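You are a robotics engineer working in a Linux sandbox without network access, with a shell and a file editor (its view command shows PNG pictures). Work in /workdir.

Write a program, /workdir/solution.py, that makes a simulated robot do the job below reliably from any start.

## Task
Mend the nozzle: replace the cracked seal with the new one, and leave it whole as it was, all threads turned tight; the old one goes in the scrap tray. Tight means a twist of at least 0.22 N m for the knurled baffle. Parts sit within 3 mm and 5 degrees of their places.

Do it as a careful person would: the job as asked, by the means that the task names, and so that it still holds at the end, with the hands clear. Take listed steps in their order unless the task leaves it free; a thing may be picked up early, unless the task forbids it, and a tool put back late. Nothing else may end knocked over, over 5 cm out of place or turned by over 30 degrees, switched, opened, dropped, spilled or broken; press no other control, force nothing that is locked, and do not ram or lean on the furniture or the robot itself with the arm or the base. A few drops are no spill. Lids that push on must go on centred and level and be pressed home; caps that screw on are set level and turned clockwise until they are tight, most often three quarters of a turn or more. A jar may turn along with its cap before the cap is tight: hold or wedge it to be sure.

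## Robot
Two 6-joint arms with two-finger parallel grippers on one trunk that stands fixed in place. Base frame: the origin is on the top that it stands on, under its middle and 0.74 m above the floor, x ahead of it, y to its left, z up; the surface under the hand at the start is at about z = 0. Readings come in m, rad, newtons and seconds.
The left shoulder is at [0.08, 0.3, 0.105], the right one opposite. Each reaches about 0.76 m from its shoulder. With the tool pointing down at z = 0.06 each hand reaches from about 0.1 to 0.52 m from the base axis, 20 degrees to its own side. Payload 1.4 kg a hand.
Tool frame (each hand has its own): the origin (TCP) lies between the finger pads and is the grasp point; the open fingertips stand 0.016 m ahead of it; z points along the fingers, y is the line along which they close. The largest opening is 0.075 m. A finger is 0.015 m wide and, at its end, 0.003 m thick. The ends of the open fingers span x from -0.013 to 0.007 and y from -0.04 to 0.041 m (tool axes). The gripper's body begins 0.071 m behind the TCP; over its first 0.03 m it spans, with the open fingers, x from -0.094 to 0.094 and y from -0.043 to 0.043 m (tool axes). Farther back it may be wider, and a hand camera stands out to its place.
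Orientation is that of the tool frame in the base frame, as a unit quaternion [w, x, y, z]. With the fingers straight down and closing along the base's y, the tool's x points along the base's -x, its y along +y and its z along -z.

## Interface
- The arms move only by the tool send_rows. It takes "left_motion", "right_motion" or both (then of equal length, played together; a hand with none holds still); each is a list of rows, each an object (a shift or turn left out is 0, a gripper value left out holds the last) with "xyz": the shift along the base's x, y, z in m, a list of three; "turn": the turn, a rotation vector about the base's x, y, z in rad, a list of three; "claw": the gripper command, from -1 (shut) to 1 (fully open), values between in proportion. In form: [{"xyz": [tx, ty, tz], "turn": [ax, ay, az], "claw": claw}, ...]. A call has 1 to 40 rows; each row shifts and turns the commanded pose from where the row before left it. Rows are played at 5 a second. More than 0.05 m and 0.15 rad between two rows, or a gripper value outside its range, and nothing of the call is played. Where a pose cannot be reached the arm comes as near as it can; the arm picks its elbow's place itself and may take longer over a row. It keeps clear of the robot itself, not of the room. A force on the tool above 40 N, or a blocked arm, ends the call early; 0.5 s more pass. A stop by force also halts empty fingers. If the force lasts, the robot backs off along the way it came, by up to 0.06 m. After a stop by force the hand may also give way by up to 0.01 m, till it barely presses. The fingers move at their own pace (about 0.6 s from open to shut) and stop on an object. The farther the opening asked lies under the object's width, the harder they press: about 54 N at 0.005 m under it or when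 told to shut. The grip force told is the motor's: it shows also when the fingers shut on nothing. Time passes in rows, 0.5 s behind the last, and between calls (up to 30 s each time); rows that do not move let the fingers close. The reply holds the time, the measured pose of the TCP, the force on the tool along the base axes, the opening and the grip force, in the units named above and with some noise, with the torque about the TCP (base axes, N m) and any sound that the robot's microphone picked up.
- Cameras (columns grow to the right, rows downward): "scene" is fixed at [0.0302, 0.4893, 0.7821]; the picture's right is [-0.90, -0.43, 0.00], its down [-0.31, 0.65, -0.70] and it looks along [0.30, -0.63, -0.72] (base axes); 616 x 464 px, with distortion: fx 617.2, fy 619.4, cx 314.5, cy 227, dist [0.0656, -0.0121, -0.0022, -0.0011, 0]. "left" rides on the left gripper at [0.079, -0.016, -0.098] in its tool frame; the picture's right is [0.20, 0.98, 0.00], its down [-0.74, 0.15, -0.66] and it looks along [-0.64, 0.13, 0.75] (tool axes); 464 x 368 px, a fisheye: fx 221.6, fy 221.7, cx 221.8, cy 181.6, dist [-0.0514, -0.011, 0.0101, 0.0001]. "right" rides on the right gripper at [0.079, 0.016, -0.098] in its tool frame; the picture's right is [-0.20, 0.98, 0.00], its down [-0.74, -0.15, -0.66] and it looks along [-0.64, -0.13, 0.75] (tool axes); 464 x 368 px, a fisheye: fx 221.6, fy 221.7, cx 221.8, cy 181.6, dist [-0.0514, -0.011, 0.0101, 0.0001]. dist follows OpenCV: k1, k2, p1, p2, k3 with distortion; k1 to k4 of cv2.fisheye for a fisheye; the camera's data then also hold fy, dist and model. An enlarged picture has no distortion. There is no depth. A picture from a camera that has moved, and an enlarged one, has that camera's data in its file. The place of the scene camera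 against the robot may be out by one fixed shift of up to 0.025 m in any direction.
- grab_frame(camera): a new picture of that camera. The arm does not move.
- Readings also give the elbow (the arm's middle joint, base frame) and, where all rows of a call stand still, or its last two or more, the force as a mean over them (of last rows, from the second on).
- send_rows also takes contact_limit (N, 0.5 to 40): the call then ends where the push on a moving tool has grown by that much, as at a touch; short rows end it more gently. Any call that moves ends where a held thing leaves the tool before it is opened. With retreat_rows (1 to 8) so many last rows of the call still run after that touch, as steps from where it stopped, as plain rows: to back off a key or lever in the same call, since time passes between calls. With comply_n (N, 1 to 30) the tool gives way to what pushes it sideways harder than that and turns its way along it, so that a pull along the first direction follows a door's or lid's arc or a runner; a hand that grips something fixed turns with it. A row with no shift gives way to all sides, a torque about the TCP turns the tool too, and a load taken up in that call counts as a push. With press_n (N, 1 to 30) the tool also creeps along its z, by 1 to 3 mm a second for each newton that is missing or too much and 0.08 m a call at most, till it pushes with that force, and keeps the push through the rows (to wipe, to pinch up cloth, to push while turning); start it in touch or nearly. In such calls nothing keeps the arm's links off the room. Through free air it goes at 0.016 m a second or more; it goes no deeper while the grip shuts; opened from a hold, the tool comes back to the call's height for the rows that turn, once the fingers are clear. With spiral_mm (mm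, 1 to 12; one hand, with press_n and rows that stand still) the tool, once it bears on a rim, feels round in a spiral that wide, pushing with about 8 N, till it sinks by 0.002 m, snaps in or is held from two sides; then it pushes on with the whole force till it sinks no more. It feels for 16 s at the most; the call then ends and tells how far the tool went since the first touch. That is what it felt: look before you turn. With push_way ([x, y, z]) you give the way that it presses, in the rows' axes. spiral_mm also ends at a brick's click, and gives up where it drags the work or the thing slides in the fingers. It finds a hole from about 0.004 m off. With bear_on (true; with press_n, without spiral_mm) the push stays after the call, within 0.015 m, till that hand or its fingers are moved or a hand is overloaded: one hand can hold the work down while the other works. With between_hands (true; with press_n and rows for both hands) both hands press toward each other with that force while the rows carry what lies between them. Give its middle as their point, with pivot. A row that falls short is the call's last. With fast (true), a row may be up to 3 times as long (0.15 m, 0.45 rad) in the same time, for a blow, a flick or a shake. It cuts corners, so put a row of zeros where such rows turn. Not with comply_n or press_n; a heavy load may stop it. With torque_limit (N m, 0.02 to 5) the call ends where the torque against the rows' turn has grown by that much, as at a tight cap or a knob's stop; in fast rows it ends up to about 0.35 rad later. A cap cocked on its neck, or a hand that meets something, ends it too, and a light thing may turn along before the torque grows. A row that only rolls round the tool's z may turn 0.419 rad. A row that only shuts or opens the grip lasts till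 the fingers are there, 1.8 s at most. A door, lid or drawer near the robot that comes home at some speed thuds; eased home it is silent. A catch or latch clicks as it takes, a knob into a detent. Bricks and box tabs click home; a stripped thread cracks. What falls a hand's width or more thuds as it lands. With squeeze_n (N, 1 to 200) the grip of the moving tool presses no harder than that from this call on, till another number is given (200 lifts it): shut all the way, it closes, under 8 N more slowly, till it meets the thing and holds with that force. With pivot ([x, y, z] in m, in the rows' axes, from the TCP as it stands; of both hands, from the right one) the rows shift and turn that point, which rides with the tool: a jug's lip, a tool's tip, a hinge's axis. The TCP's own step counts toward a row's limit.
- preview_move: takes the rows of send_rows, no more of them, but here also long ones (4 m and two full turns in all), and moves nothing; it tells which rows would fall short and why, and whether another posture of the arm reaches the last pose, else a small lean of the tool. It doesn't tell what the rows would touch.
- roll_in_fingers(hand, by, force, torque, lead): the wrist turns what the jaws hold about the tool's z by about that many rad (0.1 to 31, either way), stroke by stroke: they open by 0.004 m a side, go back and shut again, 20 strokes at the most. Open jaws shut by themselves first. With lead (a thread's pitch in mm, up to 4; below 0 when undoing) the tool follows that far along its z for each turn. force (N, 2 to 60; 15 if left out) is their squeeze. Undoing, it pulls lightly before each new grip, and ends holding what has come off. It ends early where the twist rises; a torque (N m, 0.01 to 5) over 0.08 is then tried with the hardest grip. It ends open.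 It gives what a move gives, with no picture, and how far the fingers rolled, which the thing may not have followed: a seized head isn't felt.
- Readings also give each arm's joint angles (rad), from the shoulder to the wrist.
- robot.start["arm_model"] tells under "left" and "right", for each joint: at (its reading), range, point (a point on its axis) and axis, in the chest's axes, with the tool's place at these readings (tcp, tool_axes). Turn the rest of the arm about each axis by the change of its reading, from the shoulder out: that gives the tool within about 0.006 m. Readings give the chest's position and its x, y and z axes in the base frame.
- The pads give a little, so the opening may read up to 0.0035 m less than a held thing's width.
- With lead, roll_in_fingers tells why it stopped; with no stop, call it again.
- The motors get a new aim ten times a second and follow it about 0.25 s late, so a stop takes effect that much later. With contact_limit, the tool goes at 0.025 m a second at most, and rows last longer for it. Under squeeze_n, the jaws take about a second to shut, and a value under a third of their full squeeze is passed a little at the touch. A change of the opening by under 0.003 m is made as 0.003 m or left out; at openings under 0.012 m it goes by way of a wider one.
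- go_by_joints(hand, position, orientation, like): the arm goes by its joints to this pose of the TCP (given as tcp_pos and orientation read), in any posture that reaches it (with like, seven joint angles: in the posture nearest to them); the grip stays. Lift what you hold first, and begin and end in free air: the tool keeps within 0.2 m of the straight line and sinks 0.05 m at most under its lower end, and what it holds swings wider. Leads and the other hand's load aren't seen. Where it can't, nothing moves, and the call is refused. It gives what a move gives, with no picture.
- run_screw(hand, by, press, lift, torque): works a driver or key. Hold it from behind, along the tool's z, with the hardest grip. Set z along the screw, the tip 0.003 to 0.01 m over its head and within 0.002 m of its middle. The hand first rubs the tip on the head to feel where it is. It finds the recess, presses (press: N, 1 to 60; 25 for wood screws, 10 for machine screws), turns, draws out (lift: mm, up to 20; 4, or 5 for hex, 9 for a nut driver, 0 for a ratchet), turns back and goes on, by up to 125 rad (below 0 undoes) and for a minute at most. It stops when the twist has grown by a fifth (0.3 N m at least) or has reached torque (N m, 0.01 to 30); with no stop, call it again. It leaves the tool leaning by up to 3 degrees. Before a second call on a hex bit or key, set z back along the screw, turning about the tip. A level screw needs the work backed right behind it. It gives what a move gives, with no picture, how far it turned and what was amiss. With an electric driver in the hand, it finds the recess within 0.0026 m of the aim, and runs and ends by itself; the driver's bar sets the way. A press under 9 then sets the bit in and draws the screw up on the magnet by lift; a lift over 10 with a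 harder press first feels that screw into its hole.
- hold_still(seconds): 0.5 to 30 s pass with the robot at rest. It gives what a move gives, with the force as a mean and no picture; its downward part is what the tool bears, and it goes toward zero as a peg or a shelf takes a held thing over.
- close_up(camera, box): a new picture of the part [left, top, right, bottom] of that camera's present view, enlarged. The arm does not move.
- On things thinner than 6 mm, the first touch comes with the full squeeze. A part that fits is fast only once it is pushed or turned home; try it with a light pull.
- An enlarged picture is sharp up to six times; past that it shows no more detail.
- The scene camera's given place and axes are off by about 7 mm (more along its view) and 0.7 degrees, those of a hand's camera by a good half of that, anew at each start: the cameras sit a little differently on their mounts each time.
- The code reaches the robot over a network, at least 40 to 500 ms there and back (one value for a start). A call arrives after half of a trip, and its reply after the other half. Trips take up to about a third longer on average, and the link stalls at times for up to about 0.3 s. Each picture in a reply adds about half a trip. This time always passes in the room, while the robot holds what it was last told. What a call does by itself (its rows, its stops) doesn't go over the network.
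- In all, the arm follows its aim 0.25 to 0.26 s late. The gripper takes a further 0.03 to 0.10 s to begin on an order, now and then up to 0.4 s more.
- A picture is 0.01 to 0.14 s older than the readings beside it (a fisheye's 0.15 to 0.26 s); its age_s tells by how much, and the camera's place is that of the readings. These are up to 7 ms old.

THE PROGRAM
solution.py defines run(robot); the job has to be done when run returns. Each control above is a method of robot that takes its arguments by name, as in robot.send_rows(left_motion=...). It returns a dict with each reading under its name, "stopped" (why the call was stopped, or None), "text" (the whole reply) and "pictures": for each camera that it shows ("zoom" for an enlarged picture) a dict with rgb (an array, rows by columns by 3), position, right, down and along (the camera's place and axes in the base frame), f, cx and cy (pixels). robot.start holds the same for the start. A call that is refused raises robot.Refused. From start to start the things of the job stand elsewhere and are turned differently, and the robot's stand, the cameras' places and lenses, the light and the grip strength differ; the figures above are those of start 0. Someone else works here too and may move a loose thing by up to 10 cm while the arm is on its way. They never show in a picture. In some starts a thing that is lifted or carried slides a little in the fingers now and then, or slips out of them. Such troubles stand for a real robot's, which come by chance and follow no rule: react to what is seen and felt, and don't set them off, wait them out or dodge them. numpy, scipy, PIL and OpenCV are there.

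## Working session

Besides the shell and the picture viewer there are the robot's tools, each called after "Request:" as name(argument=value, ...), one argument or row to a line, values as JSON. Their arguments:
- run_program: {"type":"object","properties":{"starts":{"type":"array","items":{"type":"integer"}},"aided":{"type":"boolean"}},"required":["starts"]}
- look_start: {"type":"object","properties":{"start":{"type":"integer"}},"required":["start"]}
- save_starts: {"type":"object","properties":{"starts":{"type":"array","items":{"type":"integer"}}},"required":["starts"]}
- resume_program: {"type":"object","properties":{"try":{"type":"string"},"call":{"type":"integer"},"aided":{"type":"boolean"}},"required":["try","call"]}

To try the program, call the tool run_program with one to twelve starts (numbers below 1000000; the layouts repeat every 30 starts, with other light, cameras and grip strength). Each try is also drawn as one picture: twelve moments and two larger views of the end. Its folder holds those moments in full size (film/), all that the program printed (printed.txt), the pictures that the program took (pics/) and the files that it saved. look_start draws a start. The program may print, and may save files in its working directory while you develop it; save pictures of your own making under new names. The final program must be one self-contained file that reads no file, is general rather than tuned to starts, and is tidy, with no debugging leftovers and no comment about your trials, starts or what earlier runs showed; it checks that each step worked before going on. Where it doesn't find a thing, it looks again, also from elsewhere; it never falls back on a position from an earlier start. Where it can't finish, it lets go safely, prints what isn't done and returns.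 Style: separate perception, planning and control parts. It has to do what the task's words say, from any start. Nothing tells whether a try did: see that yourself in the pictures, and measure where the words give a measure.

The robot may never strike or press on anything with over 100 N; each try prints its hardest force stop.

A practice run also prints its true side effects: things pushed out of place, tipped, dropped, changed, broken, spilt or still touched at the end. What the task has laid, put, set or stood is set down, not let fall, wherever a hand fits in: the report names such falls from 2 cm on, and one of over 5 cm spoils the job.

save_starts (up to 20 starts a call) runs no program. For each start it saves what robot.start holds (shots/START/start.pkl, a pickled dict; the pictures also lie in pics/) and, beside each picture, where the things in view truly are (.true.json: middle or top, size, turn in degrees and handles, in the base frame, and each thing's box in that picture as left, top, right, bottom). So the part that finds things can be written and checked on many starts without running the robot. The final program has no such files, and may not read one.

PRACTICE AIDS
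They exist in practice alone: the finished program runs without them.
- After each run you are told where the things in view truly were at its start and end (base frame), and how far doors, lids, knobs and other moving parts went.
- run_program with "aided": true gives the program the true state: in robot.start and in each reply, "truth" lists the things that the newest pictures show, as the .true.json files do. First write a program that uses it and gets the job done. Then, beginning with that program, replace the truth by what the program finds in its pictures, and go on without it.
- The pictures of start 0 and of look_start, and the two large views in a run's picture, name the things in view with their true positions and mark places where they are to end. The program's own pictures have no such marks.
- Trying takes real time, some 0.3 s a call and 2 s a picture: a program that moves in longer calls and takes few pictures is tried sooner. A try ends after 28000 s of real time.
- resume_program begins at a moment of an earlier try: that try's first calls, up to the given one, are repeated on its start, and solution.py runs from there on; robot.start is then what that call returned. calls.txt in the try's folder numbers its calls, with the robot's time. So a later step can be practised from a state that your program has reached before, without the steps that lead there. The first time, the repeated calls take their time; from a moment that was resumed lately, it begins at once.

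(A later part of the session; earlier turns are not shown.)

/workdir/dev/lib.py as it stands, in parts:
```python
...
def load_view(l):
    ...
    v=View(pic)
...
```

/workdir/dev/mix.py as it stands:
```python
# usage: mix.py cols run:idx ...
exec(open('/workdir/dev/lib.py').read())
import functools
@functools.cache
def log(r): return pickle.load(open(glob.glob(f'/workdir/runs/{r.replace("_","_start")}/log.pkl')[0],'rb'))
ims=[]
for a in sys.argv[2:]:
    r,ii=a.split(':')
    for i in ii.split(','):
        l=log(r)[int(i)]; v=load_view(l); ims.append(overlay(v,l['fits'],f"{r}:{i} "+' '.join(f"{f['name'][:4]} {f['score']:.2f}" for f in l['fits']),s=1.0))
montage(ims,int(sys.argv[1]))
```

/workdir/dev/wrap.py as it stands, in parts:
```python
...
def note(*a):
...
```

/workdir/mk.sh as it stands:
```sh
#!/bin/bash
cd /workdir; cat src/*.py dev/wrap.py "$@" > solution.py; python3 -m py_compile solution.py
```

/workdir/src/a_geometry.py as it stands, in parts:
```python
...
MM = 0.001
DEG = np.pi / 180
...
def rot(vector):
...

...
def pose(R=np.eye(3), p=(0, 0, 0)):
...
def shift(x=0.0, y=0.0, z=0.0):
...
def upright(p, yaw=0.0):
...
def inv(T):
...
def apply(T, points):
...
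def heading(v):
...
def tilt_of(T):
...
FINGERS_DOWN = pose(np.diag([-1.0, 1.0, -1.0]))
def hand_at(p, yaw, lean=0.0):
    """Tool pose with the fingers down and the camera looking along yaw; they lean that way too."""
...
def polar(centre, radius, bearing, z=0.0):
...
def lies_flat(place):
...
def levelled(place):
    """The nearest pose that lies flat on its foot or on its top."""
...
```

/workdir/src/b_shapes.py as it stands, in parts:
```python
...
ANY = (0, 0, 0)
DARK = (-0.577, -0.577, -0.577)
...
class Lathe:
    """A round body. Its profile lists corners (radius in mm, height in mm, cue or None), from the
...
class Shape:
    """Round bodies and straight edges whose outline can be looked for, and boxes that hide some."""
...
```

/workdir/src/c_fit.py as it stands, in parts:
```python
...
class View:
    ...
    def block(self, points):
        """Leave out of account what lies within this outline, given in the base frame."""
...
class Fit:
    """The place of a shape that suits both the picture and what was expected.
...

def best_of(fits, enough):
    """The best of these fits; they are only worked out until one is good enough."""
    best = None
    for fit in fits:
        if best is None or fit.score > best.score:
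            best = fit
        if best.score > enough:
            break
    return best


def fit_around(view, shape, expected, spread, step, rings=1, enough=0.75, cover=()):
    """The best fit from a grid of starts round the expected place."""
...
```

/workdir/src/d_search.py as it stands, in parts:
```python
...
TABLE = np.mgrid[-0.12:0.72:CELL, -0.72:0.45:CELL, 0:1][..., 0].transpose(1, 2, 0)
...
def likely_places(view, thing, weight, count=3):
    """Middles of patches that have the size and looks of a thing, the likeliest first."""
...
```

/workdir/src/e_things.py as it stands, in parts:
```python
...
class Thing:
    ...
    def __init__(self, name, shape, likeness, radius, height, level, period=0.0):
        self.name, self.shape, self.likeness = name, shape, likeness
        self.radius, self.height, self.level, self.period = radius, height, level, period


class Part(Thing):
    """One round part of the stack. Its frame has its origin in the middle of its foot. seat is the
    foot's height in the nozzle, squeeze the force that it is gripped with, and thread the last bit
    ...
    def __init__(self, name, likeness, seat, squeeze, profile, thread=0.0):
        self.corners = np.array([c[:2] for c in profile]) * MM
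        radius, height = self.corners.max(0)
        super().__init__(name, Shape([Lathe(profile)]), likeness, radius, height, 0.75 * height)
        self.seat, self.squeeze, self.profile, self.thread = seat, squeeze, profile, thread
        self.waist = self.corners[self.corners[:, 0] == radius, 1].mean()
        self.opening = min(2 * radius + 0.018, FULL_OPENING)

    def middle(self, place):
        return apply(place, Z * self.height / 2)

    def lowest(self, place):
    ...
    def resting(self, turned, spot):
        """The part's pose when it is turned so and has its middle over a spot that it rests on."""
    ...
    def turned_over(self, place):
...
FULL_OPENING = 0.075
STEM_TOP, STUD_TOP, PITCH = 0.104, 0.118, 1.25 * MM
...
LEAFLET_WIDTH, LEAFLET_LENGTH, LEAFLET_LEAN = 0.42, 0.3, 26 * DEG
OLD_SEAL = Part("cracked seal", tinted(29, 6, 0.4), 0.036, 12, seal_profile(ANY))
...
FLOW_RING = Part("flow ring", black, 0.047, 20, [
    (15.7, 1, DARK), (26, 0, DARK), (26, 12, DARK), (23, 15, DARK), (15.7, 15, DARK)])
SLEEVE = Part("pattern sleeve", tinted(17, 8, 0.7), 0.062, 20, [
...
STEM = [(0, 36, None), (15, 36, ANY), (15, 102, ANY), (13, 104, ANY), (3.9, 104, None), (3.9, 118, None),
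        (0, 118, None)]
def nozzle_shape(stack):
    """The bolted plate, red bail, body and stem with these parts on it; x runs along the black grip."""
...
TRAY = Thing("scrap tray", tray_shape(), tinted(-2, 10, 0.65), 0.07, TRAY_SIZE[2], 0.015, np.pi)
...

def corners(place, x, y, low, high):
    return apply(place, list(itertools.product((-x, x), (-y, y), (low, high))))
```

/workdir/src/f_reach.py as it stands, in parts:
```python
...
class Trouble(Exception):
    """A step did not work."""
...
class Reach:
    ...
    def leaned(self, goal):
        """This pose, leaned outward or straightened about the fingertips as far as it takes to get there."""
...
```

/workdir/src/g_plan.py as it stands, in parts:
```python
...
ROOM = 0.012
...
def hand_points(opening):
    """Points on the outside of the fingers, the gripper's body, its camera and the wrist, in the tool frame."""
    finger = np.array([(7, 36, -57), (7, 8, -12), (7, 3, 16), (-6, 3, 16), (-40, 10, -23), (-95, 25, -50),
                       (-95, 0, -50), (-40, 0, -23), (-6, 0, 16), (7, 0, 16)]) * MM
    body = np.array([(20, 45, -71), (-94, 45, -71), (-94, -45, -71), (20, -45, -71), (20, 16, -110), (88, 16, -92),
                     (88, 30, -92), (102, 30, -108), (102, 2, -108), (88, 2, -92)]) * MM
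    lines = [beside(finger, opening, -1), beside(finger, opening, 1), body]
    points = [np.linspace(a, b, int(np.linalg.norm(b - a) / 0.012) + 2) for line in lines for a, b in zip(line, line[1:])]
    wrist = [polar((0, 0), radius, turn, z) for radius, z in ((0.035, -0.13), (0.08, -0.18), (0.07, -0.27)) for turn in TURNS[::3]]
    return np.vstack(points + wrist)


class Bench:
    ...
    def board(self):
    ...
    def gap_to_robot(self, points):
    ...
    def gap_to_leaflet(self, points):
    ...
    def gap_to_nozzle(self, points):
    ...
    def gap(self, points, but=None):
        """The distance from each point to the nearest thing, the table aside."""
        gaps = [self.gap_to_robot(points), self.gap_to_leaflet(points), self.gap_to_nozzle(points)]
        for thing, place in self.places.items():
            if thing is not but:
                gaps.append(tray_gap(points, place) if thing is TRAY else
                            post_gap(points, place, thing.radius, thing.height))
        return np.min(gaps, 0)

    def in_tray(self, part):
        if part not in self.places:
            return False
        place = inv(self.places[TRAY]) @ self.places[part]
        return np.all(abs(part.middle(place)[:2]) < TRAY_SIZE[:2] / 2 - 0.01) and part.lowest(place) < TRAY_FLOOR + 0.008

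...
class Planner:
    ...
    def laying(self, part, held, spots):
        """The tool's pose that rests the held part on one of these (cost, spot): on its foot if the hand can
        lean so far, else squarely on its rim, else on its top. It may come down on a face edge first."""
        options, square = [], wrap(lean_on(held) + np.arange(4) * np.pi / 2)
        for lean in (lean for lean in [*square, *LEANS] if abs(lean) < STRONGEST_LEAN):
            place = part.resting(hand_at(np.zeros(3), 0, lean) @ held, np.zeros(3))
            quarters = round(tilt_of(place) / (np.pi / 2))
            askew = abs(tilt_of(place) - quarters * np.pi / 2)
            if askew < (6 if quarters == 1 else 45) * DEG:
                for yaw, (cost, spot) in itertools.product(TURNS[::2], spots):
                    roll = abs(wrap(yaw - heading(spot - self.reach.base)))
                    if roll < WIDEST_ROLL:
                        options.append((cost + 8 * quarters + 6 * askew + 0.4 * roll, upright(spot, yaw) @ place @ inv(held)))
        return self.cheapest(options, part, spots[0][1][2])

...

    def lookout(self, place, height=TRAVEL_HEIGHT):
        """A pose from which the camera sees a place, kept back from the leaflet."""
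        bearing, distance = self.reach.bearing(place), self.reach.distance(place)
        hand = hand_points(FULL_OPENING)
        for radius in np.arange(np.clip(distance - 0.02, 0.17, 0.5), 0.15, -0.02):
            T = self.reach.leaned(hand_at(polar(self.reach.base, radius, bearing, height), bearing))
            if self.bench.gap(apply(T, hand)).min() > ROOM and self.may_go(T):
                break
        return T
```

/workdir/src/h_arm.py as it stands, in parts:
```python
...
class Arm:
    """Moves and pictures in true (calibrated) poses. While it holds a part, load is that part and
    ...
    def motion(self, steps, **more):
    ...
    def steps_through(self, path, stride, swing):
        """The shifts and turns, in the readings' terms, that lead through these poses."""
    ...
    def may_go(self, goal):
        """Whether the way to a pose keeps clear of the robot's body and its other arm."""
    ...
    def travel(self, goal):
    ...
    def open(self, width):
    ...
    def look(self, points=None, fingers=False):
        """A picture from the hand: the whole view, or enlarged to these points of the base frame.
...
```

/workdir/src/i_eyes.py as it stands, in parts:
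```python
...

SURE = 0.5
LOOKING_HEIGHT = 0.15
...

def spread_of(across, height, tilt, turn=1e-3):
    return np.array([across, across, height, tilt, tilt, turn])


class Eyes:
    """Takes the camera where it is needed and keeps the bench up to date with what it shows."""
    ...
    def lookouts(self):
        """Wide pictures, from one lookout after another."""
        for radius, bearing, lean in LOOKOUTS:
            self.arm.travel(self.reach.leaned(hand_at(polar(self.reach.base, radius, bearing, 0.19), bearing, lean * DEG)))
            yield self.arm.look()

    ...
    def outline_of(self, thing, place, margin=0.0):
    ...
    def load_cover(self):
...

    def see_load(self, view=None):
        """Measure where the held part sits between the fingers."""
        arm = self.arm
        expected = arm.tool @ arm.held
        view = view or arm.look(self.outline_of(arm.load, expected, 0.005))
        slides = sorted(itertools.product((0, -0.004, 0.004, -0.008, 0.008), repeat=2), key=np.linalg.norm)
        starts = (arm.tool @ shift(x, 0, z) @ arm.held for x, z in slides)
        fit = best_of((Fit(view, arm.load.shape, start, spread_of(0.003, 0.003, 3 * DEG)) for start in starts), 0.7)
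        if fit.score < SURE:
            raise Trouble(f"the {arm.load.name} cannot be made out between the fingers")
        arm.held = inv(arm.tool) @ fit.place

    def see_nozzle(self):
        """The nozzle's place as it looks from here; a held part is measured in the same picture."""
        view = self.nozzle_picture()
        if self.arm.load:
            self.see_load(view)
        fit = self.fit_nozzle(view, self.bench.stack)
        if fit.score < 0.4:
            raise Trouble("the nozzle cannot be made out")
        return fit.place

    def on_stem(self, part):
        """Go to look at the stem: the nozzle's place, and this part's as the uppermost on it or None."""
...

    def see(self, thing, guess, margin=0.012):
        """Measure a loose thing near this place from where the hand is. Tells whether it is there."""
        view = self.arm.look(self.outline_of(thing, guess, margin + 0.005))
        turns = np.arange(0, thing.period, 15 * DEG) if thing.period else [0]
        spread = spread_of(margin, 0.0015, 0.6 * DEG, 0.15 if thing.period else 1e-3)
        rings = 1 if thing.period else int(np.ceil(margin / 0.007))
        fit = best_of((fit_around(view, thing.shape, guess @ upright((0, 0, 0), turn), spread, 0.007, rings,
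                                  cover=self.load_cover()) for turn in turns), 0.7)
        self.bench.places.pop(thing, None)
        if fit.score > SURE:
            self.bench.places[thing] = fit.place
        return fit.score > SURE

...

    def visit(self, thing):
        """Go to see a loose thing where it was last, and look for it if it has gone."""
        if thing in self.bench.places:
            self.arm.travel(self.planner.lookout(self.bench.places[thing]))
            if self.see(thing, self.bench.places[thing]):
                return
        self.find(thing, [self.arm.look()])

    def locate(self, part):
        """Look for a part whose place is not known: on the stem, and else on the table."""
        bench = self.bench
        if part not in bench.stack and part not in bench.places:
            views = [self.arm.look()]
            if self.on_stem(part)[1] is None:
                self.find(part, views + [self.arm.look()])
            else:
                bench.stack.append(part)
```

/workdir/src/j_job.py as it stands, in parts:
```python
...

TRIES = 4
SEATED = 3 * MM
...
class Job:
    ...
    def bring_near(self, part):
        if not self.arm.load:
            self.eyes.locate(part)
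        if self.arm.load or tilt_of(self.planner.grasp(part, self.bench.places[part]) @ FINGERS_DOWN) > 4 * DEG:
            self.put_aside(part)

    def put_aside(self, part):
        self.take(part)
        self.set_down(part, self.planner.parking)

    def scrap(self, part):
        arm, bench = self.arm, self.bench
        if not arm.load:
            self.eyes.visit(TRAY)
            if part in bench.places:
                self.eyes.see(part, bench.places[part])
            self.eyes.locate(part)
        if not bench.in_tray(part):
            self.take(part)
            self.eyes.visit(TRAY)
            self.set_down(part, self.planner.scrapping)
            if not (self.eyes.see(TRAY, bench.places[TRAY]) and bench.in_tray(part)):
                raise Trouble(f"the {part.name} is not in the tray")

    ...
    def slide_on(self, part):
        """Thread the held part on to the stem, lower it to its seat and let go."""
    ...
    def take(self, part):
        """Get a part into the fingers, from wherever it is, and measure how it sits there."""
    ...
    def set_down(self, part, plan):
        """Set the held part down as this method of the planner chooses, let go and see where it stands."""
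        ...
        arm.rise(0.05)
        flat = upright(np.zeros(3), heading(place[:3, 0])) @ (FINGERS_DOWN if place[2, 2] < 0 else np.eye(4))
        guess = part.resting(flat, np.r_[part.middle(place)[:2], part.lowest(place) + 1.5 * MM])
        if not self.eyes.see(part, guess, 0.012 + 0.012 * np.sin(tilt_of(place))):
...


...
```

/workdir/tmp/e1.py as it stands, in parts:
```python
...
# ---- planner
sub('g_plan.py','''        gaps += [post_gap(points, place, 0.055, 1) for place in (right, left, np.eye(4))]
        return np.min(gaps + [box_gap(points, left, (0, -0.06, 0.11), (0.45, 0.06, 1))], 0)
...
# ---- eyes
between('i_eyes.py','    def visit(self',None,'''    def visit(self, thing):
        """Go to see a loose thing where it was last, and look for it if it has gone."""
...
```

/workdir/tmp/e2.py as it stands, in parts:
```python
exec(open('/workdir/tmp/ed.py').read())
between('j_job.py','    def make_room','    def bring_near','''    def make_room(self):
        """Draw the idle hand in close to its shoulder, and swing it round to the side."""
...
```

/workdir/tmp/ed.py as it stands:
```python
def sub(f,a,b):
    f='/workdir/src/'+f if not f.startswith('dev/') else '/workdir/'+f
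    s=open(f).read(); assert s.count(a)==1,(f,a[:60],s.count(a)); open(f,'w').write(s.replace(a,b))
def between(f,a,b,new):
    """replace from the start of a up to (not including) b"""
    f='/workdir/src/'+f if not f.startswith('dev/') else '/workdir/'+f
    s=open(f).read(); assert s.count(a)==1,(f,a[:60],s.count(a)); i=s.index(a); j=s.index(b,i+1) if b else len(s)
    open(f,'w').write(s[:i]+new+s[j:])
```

```bash
cd /workdir && grep -h "fit .*flow ring" runs/020_start{11,2,9}/dev.txt | cut -c1-150; 
```

```text
[129  263.8]    fit #24 flow ring 0.48 [281.3 -63.6  54. ] tilt[0.2 0.1] yaw -90 true[280. -65.  47.] yaw -90.0 tilt 0
[139  279.8]    fit #26 flow ring 0.80 [278.  -63.9 126.3] tilt[-0.5 -0.2] yaw 47 true[279. -65. 126.] yaw -90.0 tilt 0
[146  292.3]    fit #27 flow ring 0.56 [165.9  21.5   1.9] tilt[ 0.2 -0.2] yaw 72 true[169.  19.   0.] yaw -66.0 tilt 0
[206  392.7]    fit #41 flow ring 0.59 [169.5  25.7   0.1] tilt[ 0.1 -0.7] yaw 72 true[169.  19.   0.] yaw -66.0 tilt 0
[209  396.0]    fit #42 flow ring 0.51 [168.3  23.7  -0.2] tilt[ 0.2 -0.8] yaw 72 true[169.  19.   0.] yaw -66.0 tilt 0
[219  409.7]    fit #43 flow ring 0.58 [169.9  26.6  -0.3] tilt[ 0.  -1.1] yaw 72 true[169.  19.   0.] yaw -66.0 tilt 0
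[222  413.5]    fit #44 flow ring 0.49 [167.9  23.4  -0.2] tilt[ 0.3 -1. ] yaw 72 true[169.  19.   0.] yaw -66.0 tilt 0
[227  424.0]    fit #46 flow ring 0.25 [279.9 -63.   89.1] tilt[-0.4  0.1] yaw -90 true[169.  19.   0.] yaw -66.0 tilt 0
[231  431.2]    fit #48 flow ring 0.64 [167.1  21.6   0.2] tilt[ 0.1 -0.1] yaw 72 true[169.  19.   0.] yaw -66.0 tilt 0
[235  436.7]    fit #49 flow ring 0.60 [168.8  26.1  -0.1] tilt[-0.1 -0.7] yaw 72 true[169.  19.   0.] yaw -66.0 tilt 0
[238  440.5]    fit #50 flow ring 0.50 [168.2  23.6  -0.1] tilt[ 0.  -0.7] yaw 72 true[169.  19.   0.] yaw -66.0 tilt 0
[243  451.1]    fit #52 flow ring 0.14 [281.  -61.2  74.4] tilt[-0.1  0.1] yaw -90 true[169.  19.   0.] yaw -66.0 tilt 0
[247  458.2]    fit #54 flow ring 0.66 [167.6  21.9  -0. ] tilt[ 0.1 -0.1] yaw 71 true[169.  19.   0.] yaw -66.0 tilt 0
[251  463.8]    fit #55 flow ring 0.54 [169.3  26.5  -0.9] tilt[-0.1 -0.8] yaw 71 true[169.  19.   0.] yaw -66.0 tilt 0
[254  467.4]    fit #56 flow ring 0.49 [166.8  24.2   0.2] tilt[ 0.  -0.8] yaw 71 true[169.  19.   0.] yaw -66.0 tilt 0
[143  282.6]    fit #28 flow ring 0.36 [279.7 -65.9  47.8] tilt[-0.   0.1] yaw -90 true[280. -65.  47.] yaw -90.0 tilt 0
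[150  294.3]    fit #30 flow ring 0.93 [280.1 -61.8 126.9] tilt[-0.7 -0.8] yaw 47 true[282. -63. 125.] yaw -90.0 tilt 1
[158  307.1]    fit #31 flow ring 0.69 [  83.6 -112.1    2.7] tilt[ 0.3 -0.1] yaw 53 true[  87. -112.    0.] yaw -84.0 tilt 0
[212  392.2]    fit #45 flow ring 0.70 [  85.  -108.4    2. ] tilt[ 0.2 -0.4] yaw 53 true[  87. -112.    0.] yaw -84.0 tilt 0
[215  395.8]    fit #46 flow ring 0.67 [  84.9 -110.7    1.7] tilt[ 0.3 -0.5] yaw 53 true[  87. -112.    0.] yaw -84.0 tilt 0
[223  406.9]    fit #47 flow ring 0.97 [  84.1 -111.3   40.7] tilt[ 0.2 -0.2] yaw 53 true[  86. -112.   38.] yaw -83.0 tilt 0
[225  410.6]    fit #48 flow ring 0.94 [278.4 -64.8 129.9] tilt[-0.  0.] yaw 46 true[279. -65. 130.] yaw -90.0 tilt 0
[227  412.3]    fit #49 flow ring 0.91 [279.7 -63.8 110.7] tilt[0.2 0.2] yaw 47 true[280. -64. 110.] yaw -90.0 tilt 0
[236  426.0]    fit #50 flow ring 0.43 [279.3 -64.5  53.1] tilt[0.1 0. ] yaw -90 true[280. -66.  47.] yaw -89.0 tilt 0
[128  274.7]    fit #26 flow ring 0.45 [ 231.  -118.    57.2] tilt[-0.3 -0.3] yaw -89 true[ 230. -115.   47.] yaw -90.0 tilt 0
[134  286.1]    fit #28 flow ring 0.91 [ 231.6 -115.3  124.8] tilt[-0.6 -0.9] yaw 47 true[ 232. -112.  120.] yaw -89.0 tilt 1
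[141  299.7]    fit #29 flow ring 0.81 [ 298.5 -240.8   -0.6] tilt[0.6 0.3] yaw -76 true[ 301. -238.    0.] yaw 148.0 tilt 0
[206  406.8]    fit #46 flow ring 0.75 [ 301.2 -242.4   -1.2] tilt[0.5 0.4] yaw -76 true[ 301. -238.    0.] yaw 148.0 tilt 0
[209  409.4]    fit #47 flow ring 0.82 [ 299.4 -240.2   -1.2] tilt[0.6 0.3] yaw -76 true[ 301. -238.    0.] yaw 148.0 tilt 0
[215  417.6]    fit #48 flow ring 0.95 [ 300.5 -239.6   38.2] tilt[0.5 0.4] yaw -76 true[ 302. -238.   39.] yaw 148.0 tilt 0
[217  426.2]    fit #49 flow ring 0.90 [ 230.7 -117.5  129.8] tilt[0.1 0.1] yaw 46 true[ 231. -114.  126.] yaw -91.0 tilt 0
[219  428.0]    fit #50 flow ring 0.85 [ 230.3 -119.4  110.7] tilt[-0.4 -0.3] yaw 47 true[ 230. -116.  107.] yaw -89.0 tilt 0
[225  438.9]    fit #51 flow ring 0.48 [ 232.6 -118.8   51.1] tilt[-0.2 -0.3] yaw -90 true[ 231. -114.   47.] yaw -89.0 tilt 0
```

```bash
cd /workdir && python3 dev/mix.py 3 020_11:41,42,48,26 020_2:45,46
```

```text
(no output)
```

View /workdir/tmp/a.png

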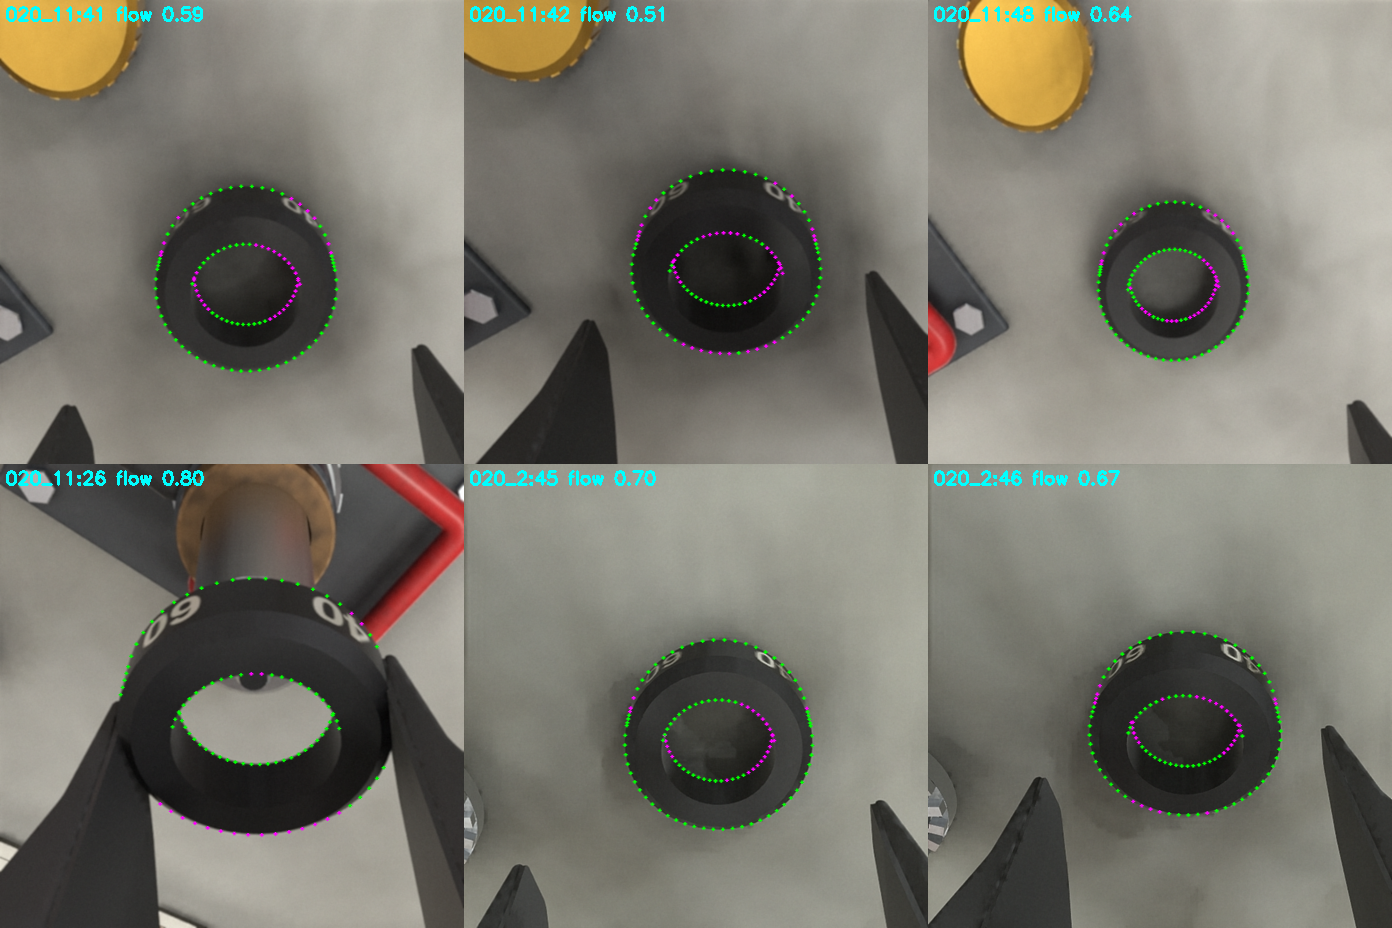

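```bash
cd /workdir && cat > tmp/fr.py <<'EOF'
exec(open('/workdir/dev/lib.py').read())
V={'now':[(15.7, 1, DARK), (26, 0, DARK), (26, 12, DARK), (23, 15, DARK), (15.7, 15, DARK)],
'A':[(15.7, 1, DARK), (26, 0, DARK), (26, 12, DARK), (23, 15, DARK), (15.7, 15, ANY)],
'B':[(15.7, 1, DARK), (26, 0, DARK), (26, 12, DARK), (23, 15, ANY), (15.7, 15, ANY)],
'C':[(15.7, 1, ANY), (26, 0, DARK), (26, 12, DARK), (23, 15, ANY), (15.7, 15, ANY)],
'D':[(15.7, 0, ANY), (26, 0, DARK), (26, 12, DARK), (23, 15, ANY), (15.7, 15, ANY)],
'E':[(15.7, 0, None), (26, 0, DARK), (26, 12, DARK), (23, 15, ANY), (15.7, 15, ANY)]}
res={}
for d in sorted(glob.glob('/workdir/runs/020_*')):
    for l in pickle.load(open(d+'/log.pkl','rb')):
        for f in l['fits']:
            t=l['truth'].get(f['name'])
            if f['name']!='flow ring' or f['score']<.45 or 'on_stem' in l['tag']: continue
            v=load_view(l); sp=spread_of(.01,.003,1*DEG)
            for k,pr in V.items():
                p=Part('x',black,0,0,pr)
                a=Fit(v,p.shape,f['place'],sp); b=max((Fit(v,p.shape,p.turned_over(f['place'])@shift(z=z),sp) for z in (0,-.003,.003)),key=lambda x:x.score)
                res.setdefault((bool(l['load']),k),[]).append((a.score,b.score,*(a.place[:3,3]-f['place'][:3,3])))
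for k,r in sorted(res.items()):
    r=np.array(r); print(k,len(r),'score',np.percentile(r[:,0],[0,10,50]),'lead',np.percentile(r[:,0]-r[:,1],[0,10,50]),'moved',(r[:,2:].std(0)*1000))
EOF
python3 tmp/fr.py
```

```text
(False, 'A') 47 score [0.572 0.623 0.721] lead [0.113 0.138 0.237] moved [0.034 0.063 0.11 ]
(False, 'B') 47 score [0.538 0.576 0.679] lead [0.067 0.108 0.183] moved [0.035 0.054 0.125]
(False, 'C') 47 score [0.57  0.609 0.709] lead [0.087 0.144 0.187] moved [0.037 0.053 0.126]
(False, 'D') 47 score [0.528 0.562 0.638] lead [0.033 0.067 0.117] moved [0.048 0.052 0.125]
(False, 'E') 47 score [0.563 0.613 0.704] lead [-0.06   0.012  0.083] moved [0.04  0.05  0.116]
(False, 'now') 47 score [0.486 0.514 0.693] lead [0.007 0.043 0.186] moved [0.035 0.046 0.087]
(True, 'A') 48 score [0.615 0.736 0.83 ] lead [0.048 0.152 0.23 ] moved [0.056 0.032 0.095]
(True, 'B') 48 score [0.591 0.717 0.815] lead [0.02  0.123 0.217] moved [0.067 0.04  0.111]
(True, 'C') 48 score [0.592 0.717 0.815] lead [0.077 0.157 0.205] moved [0.067 0.04  0.11 ]
(True, 'D') 48 score [0.458 0.572 0.675] lead [-0.022  0.064  0.137] moved [0.116 0.076 0.243]
(True, 'E') 48 score [0.537 0.673 0.781] lead [-0.023  0.127  0.204] moved [0.099 0.066 0.112]
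(True, 'now') 48 score [0.681 0.807 0.914] lead [0.116 0.225 0.316] moved [0.016 0.009 0.025]
```

```bash
cd /workdir && sed -n 74,86p runs/020_start28/dev.txt | cut -c1-200; sed -n 192,215p runs/020_start25/dev.txt | cut -c1-170
```

```text
[117  223.0] == get_clear toothed ring
[119  225.0] == put_aside toothed ring
[122  226.5]    fit #23 nozzle 0.74 [ 231.8 -113.1    0.3] tilt[-0.1 -0.1] yaw -91 
[122  226.5]    fit #23 toothed ring 0.82 [ 232.  -113.8   94.3] tilt[-0.1 -0.1] yaw -91 true[ 230. -115.   94.] yaw -80.0 tilt 0
[122  226.5] == take_off toothed ring
[125  229.1]    fit #24 nozzle 0.73 [ 231.9 -112.5    0.3] tilt[-0.1 -0.1] yaw -90 
[125  229.1]    fit #24 toothed ring 0.84 [ 232.  -113.2   94.3] tilt[ 0.  -0.1] yaw -90 true[ 230. -115.   94.] yaw -80.0 tilt 0
[127  230.6]    fit #25 nozzle 0.75 [ 232.3 -113.1    0.3] tilt[-0.1 -0.1] yaw -91 
[128  232.4] short 1.5  p[ 231.9 -113.6  113.8] tilt[-0.   0.2] yaw 47.1 f[ 0.2 -0.5  1. ] tq[-0.01  0.09  0.02] gap 65.9 gf 0.1
[129  235.0] grip       p[ 231.6 -113.6  112.5] tilt[-0.   0.2] yaw 47.1 f[-0.4  0.3  0. ] tq[-0.04  0.04 -0.01] gap 47.0 gf 15.9
[131  237.1]    fit #26 toothed ring 0.82 [ 233.6 -111.2  126. ] tilt[-0.4 -0.5] yaw 47 true[ 233. -113.  125.] yaw -81.0 tilt 1
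[131  237.1]    held [ -0.5   0.  -18.2] tilt[ 0.2 -0.1] yaw 0
[132  237.1] == set_down toothed ring
[268  456.8] == get_clear knurled baffle
[270  459.0] == put_on knurled baffle
[273  462.4]    fit #64 nozzle 0.52 [ 317.4 -128.1   -0.3] tilt[-0.2  0. ] yaw -46 
[273  462.4]    fit #64 knurled baffle 0.18 [ 317.3 -127.5  101.1] tilt[0.5 0.5] yaw -46 true[266. -52.   0.] yaw 176.0 tilt 180
[274  462.4] == find knurled baffle
[277  468.0]    fit #66 knurled baffle 0.50 [268.3 -47.7   4.1] tilt[0.2 0.3] yaw 50 true[266. -52.   0.] yaw 176.0 tilt 180
[280  471.4]    fit #67 knurled baffle 0.50 [269.4 -48.5   4. ] tilt[0.2 0.3] yaw 50 true[266. -52.   0.] yaw 176.0 tilt 180
[285  480.1]    fit #69 knurled baffle 0.53 [267.6 -48.6   3.4] tilt[0.3 0.5] yaw 50 true[266. -52.   0.] yaw 176.0 tilt 180
[285  480.1] == pick_up knurled baffle
[289  486.1]    fit #70 knurled baffle 0.50 [270.5 -44.7   4. ] tilt[-0.1  0.2] yaw 50 true[266. -52.   0.] yaw 176.0 tilt 180
[292  489.4]    fit #71 knurled baffle 0.44 [269.2 -47.7   3.5] tilt[0.1 0.2] yaw 50 true[266. -52.   0.] yaw 176.0 tilt 180
[292  489.4] !! pick_up the knurled baffle is no longer where it was
[292  489.4] !! put_on the knurled baffle is no longer where it was
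[292  489.4] == get_clear knurled baffle
[294  495.1] == put_on knurled baffle
[297  498.8]    fit #73 nozzle 0.51 [ 318.3 -128.3    0.1] tilt[-0.4 -0. ] yaw -46 
[297  498.8]    fit #73 knurled baffle 0.18 [ 318.2 -128.3  101.2] tilt[ 0.5 -0. ] yaw -46 true[266. -52.   0.] yaw 176.0 tilt 180
[298  498.8] == find knurled baffle
[301  504.7]    fit #75 knurled baffle 0.50 [268.9 -47.4   3.9] tilt[0.2 0.3] yaw 50 true[266. -52.   0.] yaw 176.0 tilt 180
[301  504.7] == pick_up knurled baffle
[305  513.9]    fit #76 knurled baffle 0.64 [269.  -45.3   3.9] tilt[ 0.2 -0.7] yaw 50 true[266. -52.   0.] yaw 176.0 tilt 180
[308  520.2]    fit #77 knurled baffle 0.45 [266.3 -47.1   3.7] tilt[ 0.6 -0.3] yaw 50 true[266. -52.   0.] yaw 176.0 tilt 180
[308  520.2] !! pick_up the knurled baffle is no longer where it was
[308  520.2] !! put_on the knurled baffle is no longer where it was
```

```bash
cd /workdir && cat > tmp/e.py <<'EOF'
exec(open('/workdir/tmp/ed.py').read())
sub('e_things.py','(23, 15, DARK), (15.7, 15, DARK)])','(23, 15, DARK), (15.7, 15, ANY)])')
sub('i_eyes.py','''def spread_of(across, height, tilt, turn=1e-3):
    return np.array([across, across, height, tilt, tilt, turn])


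''','')
sub('c_fit.py','''def best_of(fits, enough):''','''def spread_of(across, height, tilt, turn=1e-3):
    return np.array([across, across, height, tilt, tilt, turn])


def best_of(fits, enough=1.0):''')
sub('e_things.py','''def corners(place, x, y, low, high):''','''def fit_any_way_up(view, part, spot, rings=3, cover=()):
    """The best fit of a part that rests near this spot: on its foot, on its top, aslant or on its rim."""
    def best_fit(tilts, yaws, spread, rings):
        guesses = (part.resting(pose(rot(Z * yaw) @ rot(Y * tilt * DEG)), spot) for tilt in tilts for yaw in yaws)
        fit = best_of((fit_around(view, part.shape, guess, spread, 0.007, rings, cover=cover) for guess in guesses), 0.85)
        twins = [best_of(Fit(view, part.shape, place, spread, start=place @ shift(z=z), cover=cover) for z in (0, -0.003, 0.003))
                 for place in (fit.place, part.turned_over(fit.place))]
        return max(twins, key=lambda twin: twin.score + 0.02 * twin.place[2, 2])

    flat = best_fit((0, 180), [0], spread_of(0.02, 0.003, 0.6 * DEG), rings)
    if flat.score > 0.72:
        return flat
    aslant = best_fit((20, 90, 160), np.arange(8) * np.pi / 4, spread_of(0.01, 0.01, 12 * DEG), rings - 1)
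    return aslant if aslant.score > max(flat.score + 0.05, 0.55) else flat


def corners(place, x, y, low, high):''')
sub('i_eyes.py','SURE = 0.5','SURE = 0.45')
between('i_eyes.py','    def see_load(self','    def see_nozzle','''    def see_load(self, view=None):
        """Measure where the held part sits between the fingers: it may have slid or swung there."""
        arm, part = self.arm, self.arm.load
        view = view or arm.look(self.outline_of(part, arm.tool @ arm.held, 0.005))
        middle = shift(*part.middle(arm.held))
        slides = sorted(itertools.product((0, -0.004, 0.004, -0.008, 0.008), repeat=2), key=np.linalg.norm)
        starts = (arm.tool @ middle @ pose(rot(Y * swing * DEG), (x, 0, z)) @ inv(middle) @ arm.held
                  for swing in (0, -12, 12, -24, 24) for x, z in slides)
        fit = best_of((Fit(view, part.shape, start, spread_of(0.003, 0.003, 3 * DEG)) for start in starts), 0.7)
        if fit.score > SURE:
            arm.held = inv(arm.tool) @ fit.place

''')
between('i_eyes.py','    def see(self','    def visit','''    def note(self, thing, fit):
        """Keep a loose thing's place if the fit is good and not a fit to something else. Tells whether it was."""
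        self.bench.places.pop(thing, None)
        if fit.score > SURE and self.bench.gap(thing.middle(fit.place)) > -2 * MM:
            self.bench.places[thing] = fit.place
        return thing in self.bench.places

    def see(self, thing, guess, margin=0.012):
        """Measure a loose thing near this place from where the hand is. Tells whether it is there."""
        view = self.arm.look(self.outline_of(thing, guess, margin + 0.005))
        turns = np.arange(0, thing.period, 15 * DEG) if thing.period else [0]
        spread = spread_of(margin, 0.0015, 0.6 * DEG, 0.15 if thing.period else 1e-3)
        if not lies_flat(guess):
            spread = spread_of(0.005, 0.005, 4 * DEG)
        rings = 1 if thing.period else int(np.ceil(margin / 0.007))
        return self.note(thing, best_of((fit_around(view, thing.shape, guess @ upright((0, 0, 0), turn), spread, 0.007,
                                                    rings, cover=self.load_cover()) for turn in turns), 0.7))

    def see_any_way_up(self, part, spot):
        """Tells whether a part rests near this spot; how it lies is measured too."""
        view = self.arm.look(self.outline_of(part, upright(spot), 0.028))
        return self.note(part, fit_any_way_up(view, part, spot, cover=[(nozzle_shape(self.bench.stack), self.bench.nozzle)]))

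    def find(self, thing, views=()):
        """Look for a loose thing, in these pictures first, and measure its place from nearby."""
        bench = self.bench
        bench.places.pop(thing, None)
        weight = bench.chances(thing) * (np.linalg.norm(TABLE - self.reach.base, axis=-1) < 0.68)
        for view in itertools.chain(views, self.lookouts()):
            if bench.leaflet is not None:
                view.block(apply(bench.board(), [(0, y * LEAFLET_WIDTH / 2, z * LEAFLET_LENGTH)
                                                 for y, z in ((-1, 0), (1, 0), (1, 1), (-1, 1))]))
            for spot in likely_places(view, thing, weight):
                guess = upright(spot, heading(spot - self.reach.base))
                self.arm.travel(self.planner.lookout(guess))
                if self.see(thing, guess, 0.02) if thing is TRAY else self.see_any_way_up(thing, spot):
                    return
                weight = weight * (np.linalg.norm(TABLE - spot, axis=-1) > 0.012)
        raise Trouble(f"the {thing.name} was not found")

''')
between('i_eyes.py','    def locate(self',None,'''    def see_cocked(self, part):
        """Tells whether a part hangs askew on the top of the stem."""
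        spot, stem = apply(self.bench.nozzle, Z * (STEM_TOP - 0.005)), (Shape([Lathe(STEM)]), self.bench.nozzle)
        fit = fit_any_way_up(self.arm.look(self.outline_of(part, upright(spot), 0.028)), part, spot, 2, [stem])
        above = part.middle(fit.place) - spot
        if fit.score > 0.6 and np.hypot(*above[:2]) < 0.02 and 0 < above[2] < 0.045:
            self.bench.places[part] = fit.place
        return part in self.bench.places

    def locate(self, part):
        """Look for a part whose place is not known: on the stem, and else on the table."""
        bench = self.bench
        if part not in bench.stack and part not in bench.places:
            views = [self.arm.look()]
            if self.on_stem(part)[1] is not None:
                bench.stack.append(part)
            elif not self.see_cocked(part):
                self.find(part, views + [self.arm.look()])


''')
sub('i_eyes.py','''            self.arm.travel(self.reach.leaned(hand_at(polar(self.reach.base, radius, bearing, 0.19), bearing, lean * DEG)))
            yield self.arm.look()''','''            goal = self.reach.leaned(hand_at(polar(self.reach.base, radius, bearing, 0.19), bearing, lean * DEG))
            if self.planner.has_room(goal):
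                self.arm.travel(goal)
                yield self.arm.look()''')
sub('g_plan.py','''        hand = hand_points(FULL_OPENING)
        for radius''','''        for radius''')
sub('g_plan.py','''            if self.bench.gap(apply(T, hand)).min() > ROOM and self.may_go(T):''','''            if self.has_room(T):''')
sub('g_plan.py','''    def lookout(self''','''    def has_room(self, T):
        return self.bench.gap(apply(T, hand_points(FULL_OPENING))).min() > ROOM and self.may_go(T)

    def lookout(self''')
sub('g_plan.py','''        gaps = [self.gap_to_robot(points), self.gap_to_leaflet(points), self.gap_to_nozzle(points)]
''','''        gaps = [self.gap_to_robot(points), self.gap_to_leaflet(points)]
        if self.nozzle is not None:
            gaps.append(self.gap_to_nozzle(points))
''')
sub('g_plan.py','''    def in_tray(self''','''    def chances(self, thing):
        """How well each cell of the table might hold a lost thing: a part may also have fallen on the plate."""
        free = self.gap(TABLE + Z * 0.005) > 0.3 * thing.radius
        on_plate = (apply(inv(self.nozzle), TABLE)[..., :2] ** 2).sum(-1)
        return np.where(free, 1.0, 0.4 * (thing is not TRAY) * (on_plate > 0.035 ** 2) * (on_plate < 0.12 ** 2))

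    def in_tray(self''')
sub('g_plan.py','''            quarters = round(tilt_of(place) / (np.pi / 2))
            askew = abs(tilt_of(place) - quarters * np.pi / 2)
''','''            quarters = round(tilt_of(place) / (np.pi / 2))
            askew = abs(tilt_of(place) - quarters * np.pi / 2)
            quarters %= 2 if part is OLD_SEAL else 3
''')
sub('e_things.py','''        self.radius, self.height, self.level, self.period = radius, height, level, period
''','''        self.radius, self.height, self.level, self.period = radius, height, level, period

    def middle(self, place):
        return apply(place, Z * self.height / 2)
''')
sub('e_things.py','''        self.opening = min(2 * radius + 0.018, FULL_OPENING)

    def middle(self, place):
        return apply(place, Z * self.height / 2)
''','''        self.opening = min(2 * radius + 0.018, FULL_OPENING)
''')
sub('j_job.py','''        flat = upright(np.zeros(3), heading(place[:3, 0])) @ (FINGERS_DOWN if place[2, 2] < 0 else np.eye(4))
        guess = part.resting(flat, ''','''        guess = part.resting(levelled(place), ''')
sub('j_job.py','''                self.put_aside(part)
                self.take(part)
            self.slide_on(part)''','''                self.put_aside(part)
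                self.take(part)
            if tilt_of(FINGERS_DOWN @ self.arm.held) > 16 * DEG:
                raise Trouble(f"the {part.name} sits askew in the fingers")
            self.slide_on(part)''')
sub('j_job.py','''            if not (self.eyes.see(TRAY, bench.places[TRAY]) and bench.in_tray(part)):''','''            if not (self.eyes.see(TRAY, bench.places[TRAY]) and bench.in_tray(part)):''')
sub('j_job.py','TRIES = 4','TRIES = 6')
EOF
python3 tmp/e.py && sed -n 143,166p runs/029_start2/dev.txt | cut -c1-200
```

```text
[274  486.1] grip       p[279.9 -65.2  89.5] tilt[0.2 0.6] yaw 46.6 f[4.5 3.4 1.9] tq[-0.05  0.03 -0.02] gap 54.7 gf 16.9
[276  489.0]    fit #44 pattern sleeve 0.82 [282.7 -62.2 126.6] tilt[-0.8 -0.8] yaw 47 true[283. -64. 126.] yaw -89.0 tilt 1
[276  489.0]    held [  0.3  -0.2 -27.1] tilt[0.  0.2] yaw 0
[276  489.0] == set_down pattern sleeve
[280  498.4]    stop send_rows {'fast': False, 'contact_limit': 12} ['stopped in row 9 (right hand): the force on the tool changed'] z 0.0308 f [-0.8, -3.7, -0.5] gap 0.0547
[281  499.7]    stop send_rows {'fast': False, 'contact_limit': 12} ['stopped in row 3 (right hand): the force on the tool changed'] z 0.0308 f [-0.6, -2.5, 0.9] gap 0.0547
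[281  499.7] short 7.4  p[106.8  71.6  30.5] tilt[0.1 0.2] yaw 90.0 f[-0.6 -2.5  0.9] tq[ 0.05  0.04 -0.02] gap 54.7 gf 16.8 stopped in row 3 (right hand): the force on the tool changed by as much as 
[284  503.1]    fit #45 pattern sleeve 0.93 [107.8  71.7   4.4] tilt[ 0.2 -0.4] yaw 90 true[110.  70.   0.] yaw -46.0 tilt 0
[286  505.3]    fit #46 pattern sleeve 0.95 [109.2  73.3   3.3] tilt[ 0.2 -0.5] yaw 90 true[110.  70.   0.] yaw -46.0 tilt 0
[288  506.9]    fit #47 pattern sleeve 0.91 [108.4  72.9   2.6] tilt[ 0.3 -0.4] yaw 90 true[110.  70.   0.] yaw -46.0 tilt 0
[290  508.2]    fit #48 pattern sleeve 0.96 [106.4  74.3   2.8] tilt[ 0.2 -0.6] yaw 90 true[110.  70.   0.] yaw -46.0 tilt 0
[290  508.2] == pick_up pattern sleeve
[292  509.3]    plan 504 cpu 0.2 [108.9  69.8  20.8] tilt[ 20.5 -35.4] yaw 120
[294  513.4]    plan 504 cpu 0.1 [108.9  69.8  20.8] tilt[ 20.5 -35.4] yaw 120
[296  515.0]    plan 504 cpu 0.2 [108.9  69.8  20.8] tilt[ 20.5 -35.4] yaw 120
[298  518.9] short 0.1  p[108.4  69.3  20.8] tilt[-20.7  35.4] yaw 120.3 f[-0.4 -2.   6.1] tq[ 0.   -0.22 -0.19] gap 74.5 gf 0.1
[299  521.4] grip       p[107.8  70.5  20.9] tilt[-20.8  35.5] yaw 120.5 f[ 0.4 -1.5  1.7] tq[-0.11  0.07  0.01] gap 54.7 gf 17.2
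[300  523.4] == set_down pattern sleeve
[301  523.4]    plan 4425 cpu 0.5 [  85.6 -119.1   33.6] tilt[31.9 18.4] yaw 30
[301  523.4] == regrip pattern sleeve
[302  523.4]    plan 13 cpu 0.1 [  75.6 -124.8   34. ] tilt[-24.6 -14.2] yaw 30
[307  537.0] short 3.9  p[  83.1 -120.8   33.9] tilt[-32.4 -19. ] yaw 29.9 f[ 0.7  0.4 -1. ] tq[0.   0.08 0.02] gap 54.7 gf 16.3
[310  544.0] !! regrip the fingers did not get hold of the pattern sleeve
[310  544.0] !! set_down the fingers did not get hold of the pattern sleeve
```

```bash
cd /workdir && ls runs/029_start2 runs/029_start2/film; tail -5 runs/029_start2/calls.txt | cut -c1-400
```

```text
runs/029_start2:
calls.txt
dev.txt
film
film.png
log.pkl
pics
printed.txt
solution.py

runs/029_start2/film:
00_0s.png
01_32s.png
02_66s.png
03_84s.png
04_109s.png
05_138s.png
06_176s.png
07_236s.png
08_301s.png
09_365s.png
10_460s.png
11_544s.png
306 536.0 s send_rows
307 537.0 s send_rows
308 538.0 s send_rows
309 541.4 s send_rows
310 544.0 s send_rows
```

View /workdir/runs/029_start2/film/11_544s.png

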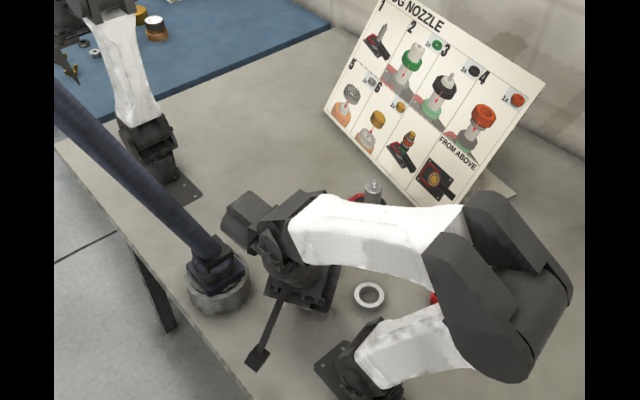

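```bash
cd /workdir && cat > dev/t7.py <<'EOF'
# drop injection: open the fingers part way through some carries
LIMIT[0]=2500
def _inject():
    follow=Arm.follow; state=dict(rng=None,seen=set())
    def g(arm,path,stride=0.03,swing=0.13,fast=False,**limits):
        if state['rng'] is None: state['rng']=np.random.default_rng(int(abs(arm.q.sum())*1e6)+SEED)
        rng=state['rng']
        if arm.load and stride==0.04:
            key=(arm.load.name,JOB[0].steps[0][0] if JOB[0].steps else '')
            if key not in state['seen']:
                state['seen'].add(key)
                if rng.random()<RATE:
                    steps=arm.steps_through(path,stride,swing); high=0; z=arm.read[2,3]
                    for high,s in enumerate(steps):
                        z+=s[2]
                        if z>.15: break
                    k=min(high+int(rng.integers(1,5)),len(steps))
                    rows=arm.motion(steps[:k+1]+[arm.STILL]*2); r=rows['right_motion']
                    for row in r[k-1:]: row['claw']=1
                    arm.robot.send_rows(**rows); note('>>>> dropped',key)
                    arm.note(arm.robot.send_rows(**arm.motion([arm.STILL]*5,claw=-1)))
        return follow(arm,path,stride,swing,fast,**limits)
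    Arm.follow=g
_inject()
EOF
cat > dev/res.py <<'EOF'
# usage: res.py run  -> troubles per start
import sys,glob,re
for d in sorted(glob.glob(f'/workdir/runs/{sys.argv[1]}_*')):
    print('##',d.split('/')[-1]); L=open(d+'/dev.txt').read().split('\n'); want=False
    for l in L:
        if '>>>>' in l or '!!' in l: print(l[:150]); want='>>>> dropped' in l or want
        elif want and '== pick_up' in l or want and '== take_off' in l: print('   ',last[:170]); want=False
        if ' fit ' in l: last=l
EOF
./mk.sh && echo ok
```

```text
ok
```

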